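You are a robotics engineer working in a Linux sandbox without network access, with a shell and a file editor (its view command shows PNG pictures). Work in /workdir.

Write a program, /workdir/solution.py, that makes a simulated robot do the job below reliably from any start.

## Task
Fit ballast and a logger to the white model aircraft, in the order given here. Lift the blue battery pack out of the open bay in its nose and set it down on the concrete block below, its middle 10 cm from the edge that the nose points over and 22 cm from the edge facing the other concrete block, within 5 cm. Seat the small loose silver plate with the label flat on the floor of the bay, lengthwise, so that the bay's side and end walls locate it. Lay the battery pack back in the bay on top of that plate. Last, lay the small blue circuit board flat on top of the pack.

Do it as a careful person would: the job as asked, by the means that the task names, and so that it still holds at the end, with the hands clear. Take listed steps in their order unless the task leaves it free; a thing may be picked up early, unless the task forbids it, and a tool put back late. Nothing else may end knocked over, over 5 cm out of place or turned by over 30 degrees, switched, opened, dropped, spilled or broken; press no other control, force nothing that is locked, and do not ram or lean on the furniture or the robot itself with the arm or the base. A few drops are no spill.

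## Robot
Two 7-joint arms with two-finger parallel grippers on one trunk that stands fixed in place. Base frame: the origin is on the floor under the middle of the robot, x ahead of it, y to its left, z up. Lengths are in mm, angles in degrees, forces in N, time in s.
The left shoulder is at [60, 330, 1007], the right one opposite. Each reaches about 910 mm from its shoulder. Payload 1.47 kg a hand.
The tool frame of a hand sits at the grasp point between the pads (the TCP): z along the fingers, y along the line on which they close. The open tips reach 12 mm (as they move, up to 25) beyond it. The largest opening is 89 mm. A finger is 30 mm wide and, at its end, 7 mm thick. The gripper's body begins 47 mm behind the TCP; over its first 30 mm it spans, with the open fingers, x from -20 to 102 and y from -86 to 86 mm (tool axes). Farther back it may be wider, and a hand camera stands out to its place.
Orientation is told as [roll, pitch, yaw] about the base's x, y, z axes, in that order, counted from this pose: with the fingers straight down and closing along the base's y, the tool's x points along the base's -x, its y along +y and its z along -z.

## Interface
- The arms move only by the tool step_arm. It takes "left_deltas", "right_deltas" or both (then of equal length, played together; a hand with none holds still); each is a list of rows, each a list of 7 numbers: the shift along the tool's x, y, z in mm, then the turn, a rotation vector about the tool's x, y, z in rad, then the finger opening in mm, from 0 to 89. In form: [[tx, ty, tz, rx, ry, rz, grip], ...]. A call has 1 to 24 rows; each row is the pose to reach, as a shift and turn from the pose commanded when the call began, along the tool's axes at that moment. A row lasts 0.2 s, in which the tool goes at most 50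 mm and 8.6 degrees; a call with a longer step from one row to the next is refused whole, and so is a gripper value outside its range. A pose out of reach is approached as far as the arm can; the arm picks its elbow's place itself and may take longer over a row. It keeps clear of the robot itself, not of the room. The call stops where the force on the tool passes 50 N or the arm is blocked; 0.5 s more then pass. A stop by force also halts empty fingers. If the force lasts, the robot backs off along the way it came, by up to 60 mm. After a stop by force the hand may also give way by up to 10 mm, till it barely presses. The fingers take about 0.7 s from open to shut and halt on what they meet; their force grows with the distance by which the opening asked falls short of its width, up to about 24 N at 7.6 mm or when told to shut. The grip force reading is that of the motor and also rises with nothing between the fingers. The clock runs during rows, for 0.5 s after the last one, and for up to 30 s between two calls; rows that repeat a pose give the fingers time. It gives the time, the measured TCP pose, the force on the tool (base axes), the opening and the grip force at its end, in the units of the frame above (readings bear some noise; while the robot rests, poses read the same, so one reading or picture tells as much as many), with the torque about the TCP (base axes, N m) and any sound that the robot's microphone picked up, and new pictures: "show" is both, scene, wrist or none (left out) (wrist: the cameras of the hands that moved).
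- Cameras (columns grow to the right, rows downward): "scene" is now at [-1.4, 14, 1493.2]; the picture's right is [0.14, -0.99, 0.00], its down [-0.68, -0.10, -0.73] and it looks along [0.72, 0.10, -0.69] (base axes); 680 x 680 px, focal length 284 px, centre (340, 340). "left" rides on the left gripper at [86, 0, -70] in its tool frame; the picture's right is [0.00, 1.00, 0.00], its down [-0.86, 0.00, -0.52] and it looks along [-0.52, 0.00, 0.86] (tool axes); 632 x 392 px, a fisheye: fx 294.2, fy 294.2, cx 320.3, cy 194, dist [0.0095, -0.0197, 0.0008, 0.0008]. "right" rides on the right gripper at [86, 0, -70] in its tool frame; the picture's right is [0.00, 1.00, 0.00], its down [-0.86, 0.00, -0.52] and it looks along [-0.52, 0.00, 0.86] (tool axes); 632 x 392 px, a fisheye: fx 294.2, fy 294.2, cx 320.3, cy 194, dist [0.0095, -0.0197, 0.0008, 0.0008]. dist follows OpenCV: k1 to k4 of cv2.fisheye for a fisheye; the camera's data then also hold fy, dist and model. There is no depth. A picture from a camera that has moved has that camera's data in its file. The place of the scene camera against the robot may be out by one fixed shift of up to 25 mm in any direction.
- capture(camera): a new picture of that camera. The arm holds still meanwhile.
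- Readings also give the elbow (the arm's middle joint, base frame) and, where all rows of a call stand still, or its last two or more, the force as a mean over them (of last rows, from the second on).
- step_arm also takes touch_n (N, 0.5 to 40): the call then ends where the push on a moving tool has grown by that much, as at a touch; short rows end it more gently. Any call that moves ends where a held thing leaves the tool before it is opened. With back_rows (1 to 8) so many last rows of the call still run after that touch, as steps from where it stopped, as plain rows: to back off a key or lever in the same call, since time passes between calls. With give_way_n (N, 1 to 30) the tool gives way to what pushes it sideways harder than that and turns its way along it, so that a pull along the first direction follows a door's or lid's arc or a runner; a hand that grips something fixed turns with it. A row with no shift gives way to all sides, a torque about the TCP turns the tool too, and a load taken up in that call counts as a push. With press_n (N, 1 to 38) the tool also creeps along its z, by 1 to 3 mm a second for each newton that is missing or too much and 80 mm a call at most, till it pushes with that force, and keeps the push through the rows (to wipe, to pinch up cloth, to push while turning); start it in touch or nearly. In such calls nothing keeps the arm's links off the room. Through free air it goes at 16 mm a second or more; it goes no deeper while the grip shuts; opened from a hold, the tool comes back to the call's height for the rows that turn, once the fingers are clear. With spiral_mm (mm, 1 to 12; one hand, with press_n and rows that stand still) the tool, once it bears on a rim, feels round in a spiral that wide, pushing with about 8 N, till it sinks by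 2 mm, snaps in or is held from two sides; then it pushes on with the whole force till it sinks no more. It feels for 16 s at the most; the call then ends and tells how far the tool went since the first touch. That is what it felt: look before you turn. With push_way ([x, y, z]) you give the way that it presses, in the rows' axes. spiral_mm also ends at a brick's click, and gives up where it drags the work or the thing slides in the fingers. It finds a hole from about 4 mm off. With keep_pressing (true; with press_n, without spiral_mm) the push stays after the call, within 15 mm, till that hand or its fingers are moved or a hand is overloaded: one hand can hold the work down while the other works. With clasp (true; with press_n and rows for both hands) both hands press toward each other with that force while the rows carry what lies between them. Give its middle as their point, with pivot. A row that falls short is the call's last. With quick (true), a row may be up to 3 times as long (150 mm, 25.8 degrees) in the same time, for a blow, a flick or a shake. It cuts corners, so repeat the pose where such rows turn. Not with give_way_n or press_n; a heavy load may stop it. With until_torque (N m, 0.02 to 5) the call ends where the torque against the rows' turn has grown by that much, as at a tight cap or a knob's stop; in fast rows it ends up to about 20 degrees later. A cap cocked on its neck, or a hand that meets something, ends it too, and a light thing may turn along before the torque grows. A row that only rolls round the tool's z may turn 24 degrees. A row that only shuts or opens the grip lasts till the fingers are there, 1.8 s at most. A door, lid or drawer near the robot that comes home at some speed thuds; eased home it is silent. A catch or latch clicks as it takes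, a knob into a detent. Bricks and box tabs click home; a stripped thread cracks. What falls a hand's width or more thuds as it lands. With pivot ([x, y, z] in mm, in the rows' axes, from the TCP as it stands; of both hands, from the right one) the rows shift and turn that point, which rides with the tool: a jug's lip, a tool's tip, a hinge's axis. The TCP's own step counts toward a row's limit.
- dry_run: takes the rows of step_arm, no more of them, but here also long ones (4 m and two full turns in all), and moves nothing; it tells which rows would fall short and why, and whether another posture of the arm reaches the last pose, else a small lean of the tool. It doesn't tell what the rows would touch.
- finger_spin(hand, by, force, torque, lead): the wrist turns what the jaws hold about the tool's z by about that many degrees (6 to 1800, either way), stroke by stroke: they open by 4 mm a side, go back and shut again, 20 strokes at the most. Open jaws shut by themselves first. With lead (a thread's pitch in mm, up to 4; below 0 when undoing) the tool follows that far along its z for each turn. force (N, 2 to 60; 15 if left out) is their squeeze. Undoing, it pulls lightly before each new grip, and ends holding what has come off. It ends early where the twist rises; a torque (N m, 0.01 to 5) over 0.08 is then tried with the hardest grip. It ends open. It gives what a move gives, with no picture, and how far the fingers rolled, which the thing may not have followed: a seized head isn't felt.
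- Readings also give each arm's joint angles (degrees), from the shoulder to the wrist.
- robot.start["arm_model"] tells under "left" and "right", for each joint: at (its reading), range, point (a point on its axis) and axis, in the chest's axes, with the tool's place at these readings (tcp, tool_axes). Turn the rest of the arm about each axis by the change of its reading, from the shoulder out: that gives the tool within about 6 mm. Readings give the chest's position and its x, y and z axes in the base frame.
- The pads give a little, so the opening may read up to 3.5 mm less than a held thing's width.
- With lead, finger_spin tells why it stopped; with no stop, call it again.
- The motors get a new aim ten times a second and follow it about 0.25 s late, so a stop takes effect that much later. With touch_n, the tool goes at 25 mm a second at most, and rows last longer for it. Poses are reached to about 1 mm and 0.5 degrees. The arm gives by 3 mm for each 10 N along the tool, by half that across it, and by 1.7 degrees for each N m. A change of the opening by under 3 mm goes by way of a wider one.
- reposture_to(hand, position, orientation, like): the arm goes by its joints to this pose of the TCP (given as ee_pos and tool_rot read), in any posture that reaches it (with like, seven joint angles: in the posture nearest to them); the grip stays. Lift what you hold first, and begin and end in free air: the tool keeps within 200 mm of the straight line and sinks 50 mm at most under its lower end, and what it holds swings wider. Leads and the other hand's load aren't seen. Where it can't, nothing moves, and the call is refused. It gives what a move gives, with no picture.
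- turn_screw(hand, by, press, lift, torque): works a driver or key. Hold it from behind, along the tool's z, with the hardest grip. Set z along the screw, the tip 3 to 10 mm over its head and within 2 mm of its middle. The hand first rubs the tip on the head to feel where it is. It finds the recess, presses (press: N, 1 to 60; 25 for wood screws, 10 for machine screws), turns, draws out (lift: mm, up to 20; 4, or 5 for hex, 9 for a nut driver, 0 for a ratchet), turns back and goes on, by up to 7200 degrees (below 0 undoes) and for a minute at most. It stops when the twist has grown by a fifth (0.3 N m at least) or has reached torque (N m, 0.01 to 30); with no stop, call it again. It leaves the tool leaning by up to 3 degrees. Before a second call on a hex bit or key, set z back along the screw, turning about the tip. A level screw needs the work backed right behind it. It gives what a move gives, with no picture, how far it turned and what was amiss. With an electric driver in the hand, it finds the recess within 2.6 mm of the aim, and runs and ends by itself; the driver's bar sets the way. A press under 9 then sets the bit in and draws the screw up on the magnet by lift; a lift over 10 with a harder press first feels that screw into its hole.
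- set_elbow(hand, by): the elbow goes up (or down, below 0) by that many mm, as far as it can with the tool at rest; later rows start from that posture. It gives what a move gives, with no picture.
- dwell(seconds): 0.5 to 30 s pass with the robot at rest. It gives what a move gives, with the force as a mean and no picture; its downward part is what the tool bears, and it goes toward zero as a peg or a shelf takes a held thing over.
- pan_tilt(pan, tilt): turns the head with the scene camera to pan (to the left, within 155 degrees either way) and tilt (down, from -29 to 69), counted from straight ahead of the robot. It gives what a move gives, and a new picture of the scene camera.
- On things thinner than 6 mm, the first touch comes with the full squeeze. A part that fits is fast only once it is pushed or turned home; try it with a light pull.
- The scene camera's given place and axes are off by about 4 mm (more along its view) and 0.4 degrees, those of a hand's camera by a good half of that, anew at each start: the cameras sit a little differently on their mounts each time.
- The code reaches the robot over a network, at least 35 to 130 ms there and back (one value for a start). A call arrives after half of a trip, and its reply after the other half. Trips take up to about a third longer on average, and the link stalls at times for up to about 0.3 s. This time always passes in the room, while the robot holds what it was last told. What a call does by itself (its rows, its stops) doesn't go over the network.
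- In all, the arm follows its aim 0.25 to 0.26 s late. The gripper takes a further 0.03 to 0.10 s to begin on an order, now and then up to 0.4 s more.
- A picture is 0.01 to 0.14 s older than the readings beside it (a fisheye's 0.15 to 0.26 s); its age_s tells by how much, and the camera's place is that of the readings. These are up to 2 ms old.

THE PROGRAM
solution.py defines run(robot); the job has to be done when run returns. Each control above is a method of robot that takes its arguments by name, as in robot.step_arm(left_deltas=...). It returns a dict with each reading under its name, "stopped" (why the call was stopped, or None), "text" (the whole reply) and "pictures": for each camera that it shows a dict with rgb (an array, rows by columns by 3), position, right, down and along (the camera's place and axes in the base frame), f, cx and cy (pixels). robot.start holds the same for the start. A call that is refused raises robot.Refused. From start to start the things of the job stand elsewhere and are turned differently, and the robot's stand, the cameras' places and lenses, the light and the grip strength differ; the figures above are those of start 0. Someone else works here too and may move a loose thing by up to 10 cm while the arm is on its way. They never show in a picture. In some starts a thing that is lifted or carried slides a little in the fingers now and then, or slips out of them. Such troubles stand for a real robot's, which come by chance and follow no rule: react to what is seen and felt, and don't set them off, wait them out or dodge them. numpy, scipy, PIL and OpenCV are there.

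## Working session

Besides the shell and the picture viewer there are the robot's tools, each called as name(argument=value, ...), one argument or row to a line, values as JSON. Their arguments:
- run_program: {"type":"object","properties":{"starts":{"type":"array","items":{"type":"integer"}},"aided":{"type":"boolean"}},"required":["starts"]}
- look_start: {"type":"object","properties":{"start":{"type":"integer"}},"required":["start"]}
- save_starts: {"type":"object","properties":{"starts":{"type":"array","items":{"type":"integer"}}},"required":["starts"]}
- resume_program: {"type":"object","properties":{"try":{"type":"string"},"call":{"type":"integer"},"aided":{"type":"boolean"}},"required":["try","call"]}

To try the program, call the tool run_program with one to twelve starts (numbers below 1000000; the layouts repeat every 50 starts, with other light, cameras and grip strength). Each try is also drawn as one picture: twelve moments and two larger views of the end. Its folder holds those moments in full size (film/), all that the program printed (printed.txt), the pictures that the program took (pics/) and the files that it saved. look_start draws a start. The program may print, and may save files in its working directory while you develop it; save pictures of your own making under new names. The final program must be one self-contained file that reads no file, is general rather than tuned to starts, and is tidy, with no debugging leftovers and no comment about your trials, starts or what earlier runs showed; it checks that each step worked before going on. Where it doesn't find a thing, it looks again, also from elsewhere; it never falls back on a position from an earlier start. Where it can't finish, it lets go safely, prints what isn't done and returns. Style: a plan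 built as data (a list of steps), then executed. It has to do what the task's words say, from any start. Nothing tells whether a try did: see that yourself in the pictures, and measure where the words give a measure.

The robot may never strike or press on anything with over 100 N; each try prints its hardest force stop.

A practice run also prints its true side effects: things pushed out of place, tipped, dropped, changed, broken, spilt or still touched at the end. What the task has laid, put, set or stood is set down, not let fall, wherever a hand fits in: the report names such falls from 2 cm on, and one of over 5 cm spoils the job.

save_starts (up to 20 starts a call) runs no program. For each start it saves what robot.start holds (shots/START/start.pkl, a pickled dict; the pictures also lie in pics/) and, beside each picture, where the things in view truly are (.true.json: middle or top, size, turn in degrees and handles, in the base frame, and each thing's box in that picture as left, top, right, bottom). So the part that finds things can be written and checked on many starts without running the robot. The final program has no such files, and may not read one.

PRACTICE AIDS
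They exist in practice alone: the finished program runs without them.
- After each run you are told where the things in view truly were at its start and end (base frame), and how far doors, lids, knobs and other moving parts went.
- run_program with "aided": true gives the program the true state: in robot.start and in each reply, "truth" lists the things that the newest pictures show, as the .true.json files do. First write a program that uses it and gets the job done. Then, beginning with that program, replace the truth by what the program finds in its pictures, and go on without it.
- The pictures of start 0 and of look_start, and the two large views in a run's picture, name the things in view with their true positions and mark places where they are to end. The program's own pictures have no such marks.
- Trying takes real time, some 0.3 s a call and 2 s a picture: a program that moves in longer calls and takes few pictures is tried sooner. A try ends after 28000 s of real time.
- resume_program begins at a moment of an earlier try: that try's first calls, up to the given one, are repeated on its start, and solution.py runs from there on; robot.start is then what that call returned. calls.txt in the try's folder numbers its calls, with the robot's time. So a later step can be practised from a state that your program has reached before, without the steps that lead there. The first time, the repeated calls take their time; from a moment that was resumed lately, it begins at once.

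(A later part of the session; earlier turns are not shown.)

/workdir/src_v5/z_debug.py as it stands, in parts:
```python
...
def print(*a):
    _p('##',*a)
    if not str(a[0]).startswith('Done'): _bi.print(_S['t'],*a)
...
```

View /workdir/v/b.png

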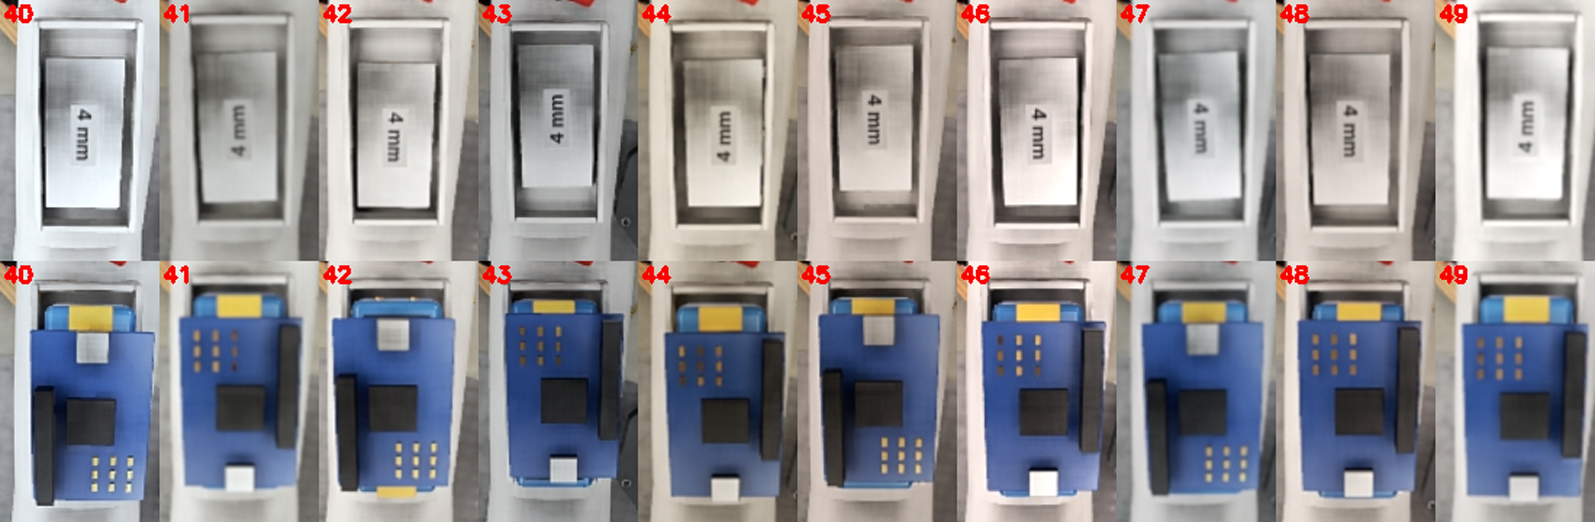

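```bash
cd /workdir && cmp solution.py runs/037_start49/solution.py && python3 -c "import solution; print('identical to the tested file;', len(solution.PLAN), 'steps')"; grep -c "load slipped" runs/037_start4*/printed.txt | grep -v ":0"
```

```text
identical to the tested file; 9 steps
runs/037_start42/printed.txt:9
runs/037_start43/printed.txt:5
runs/037_start45/printed.txt:1
```

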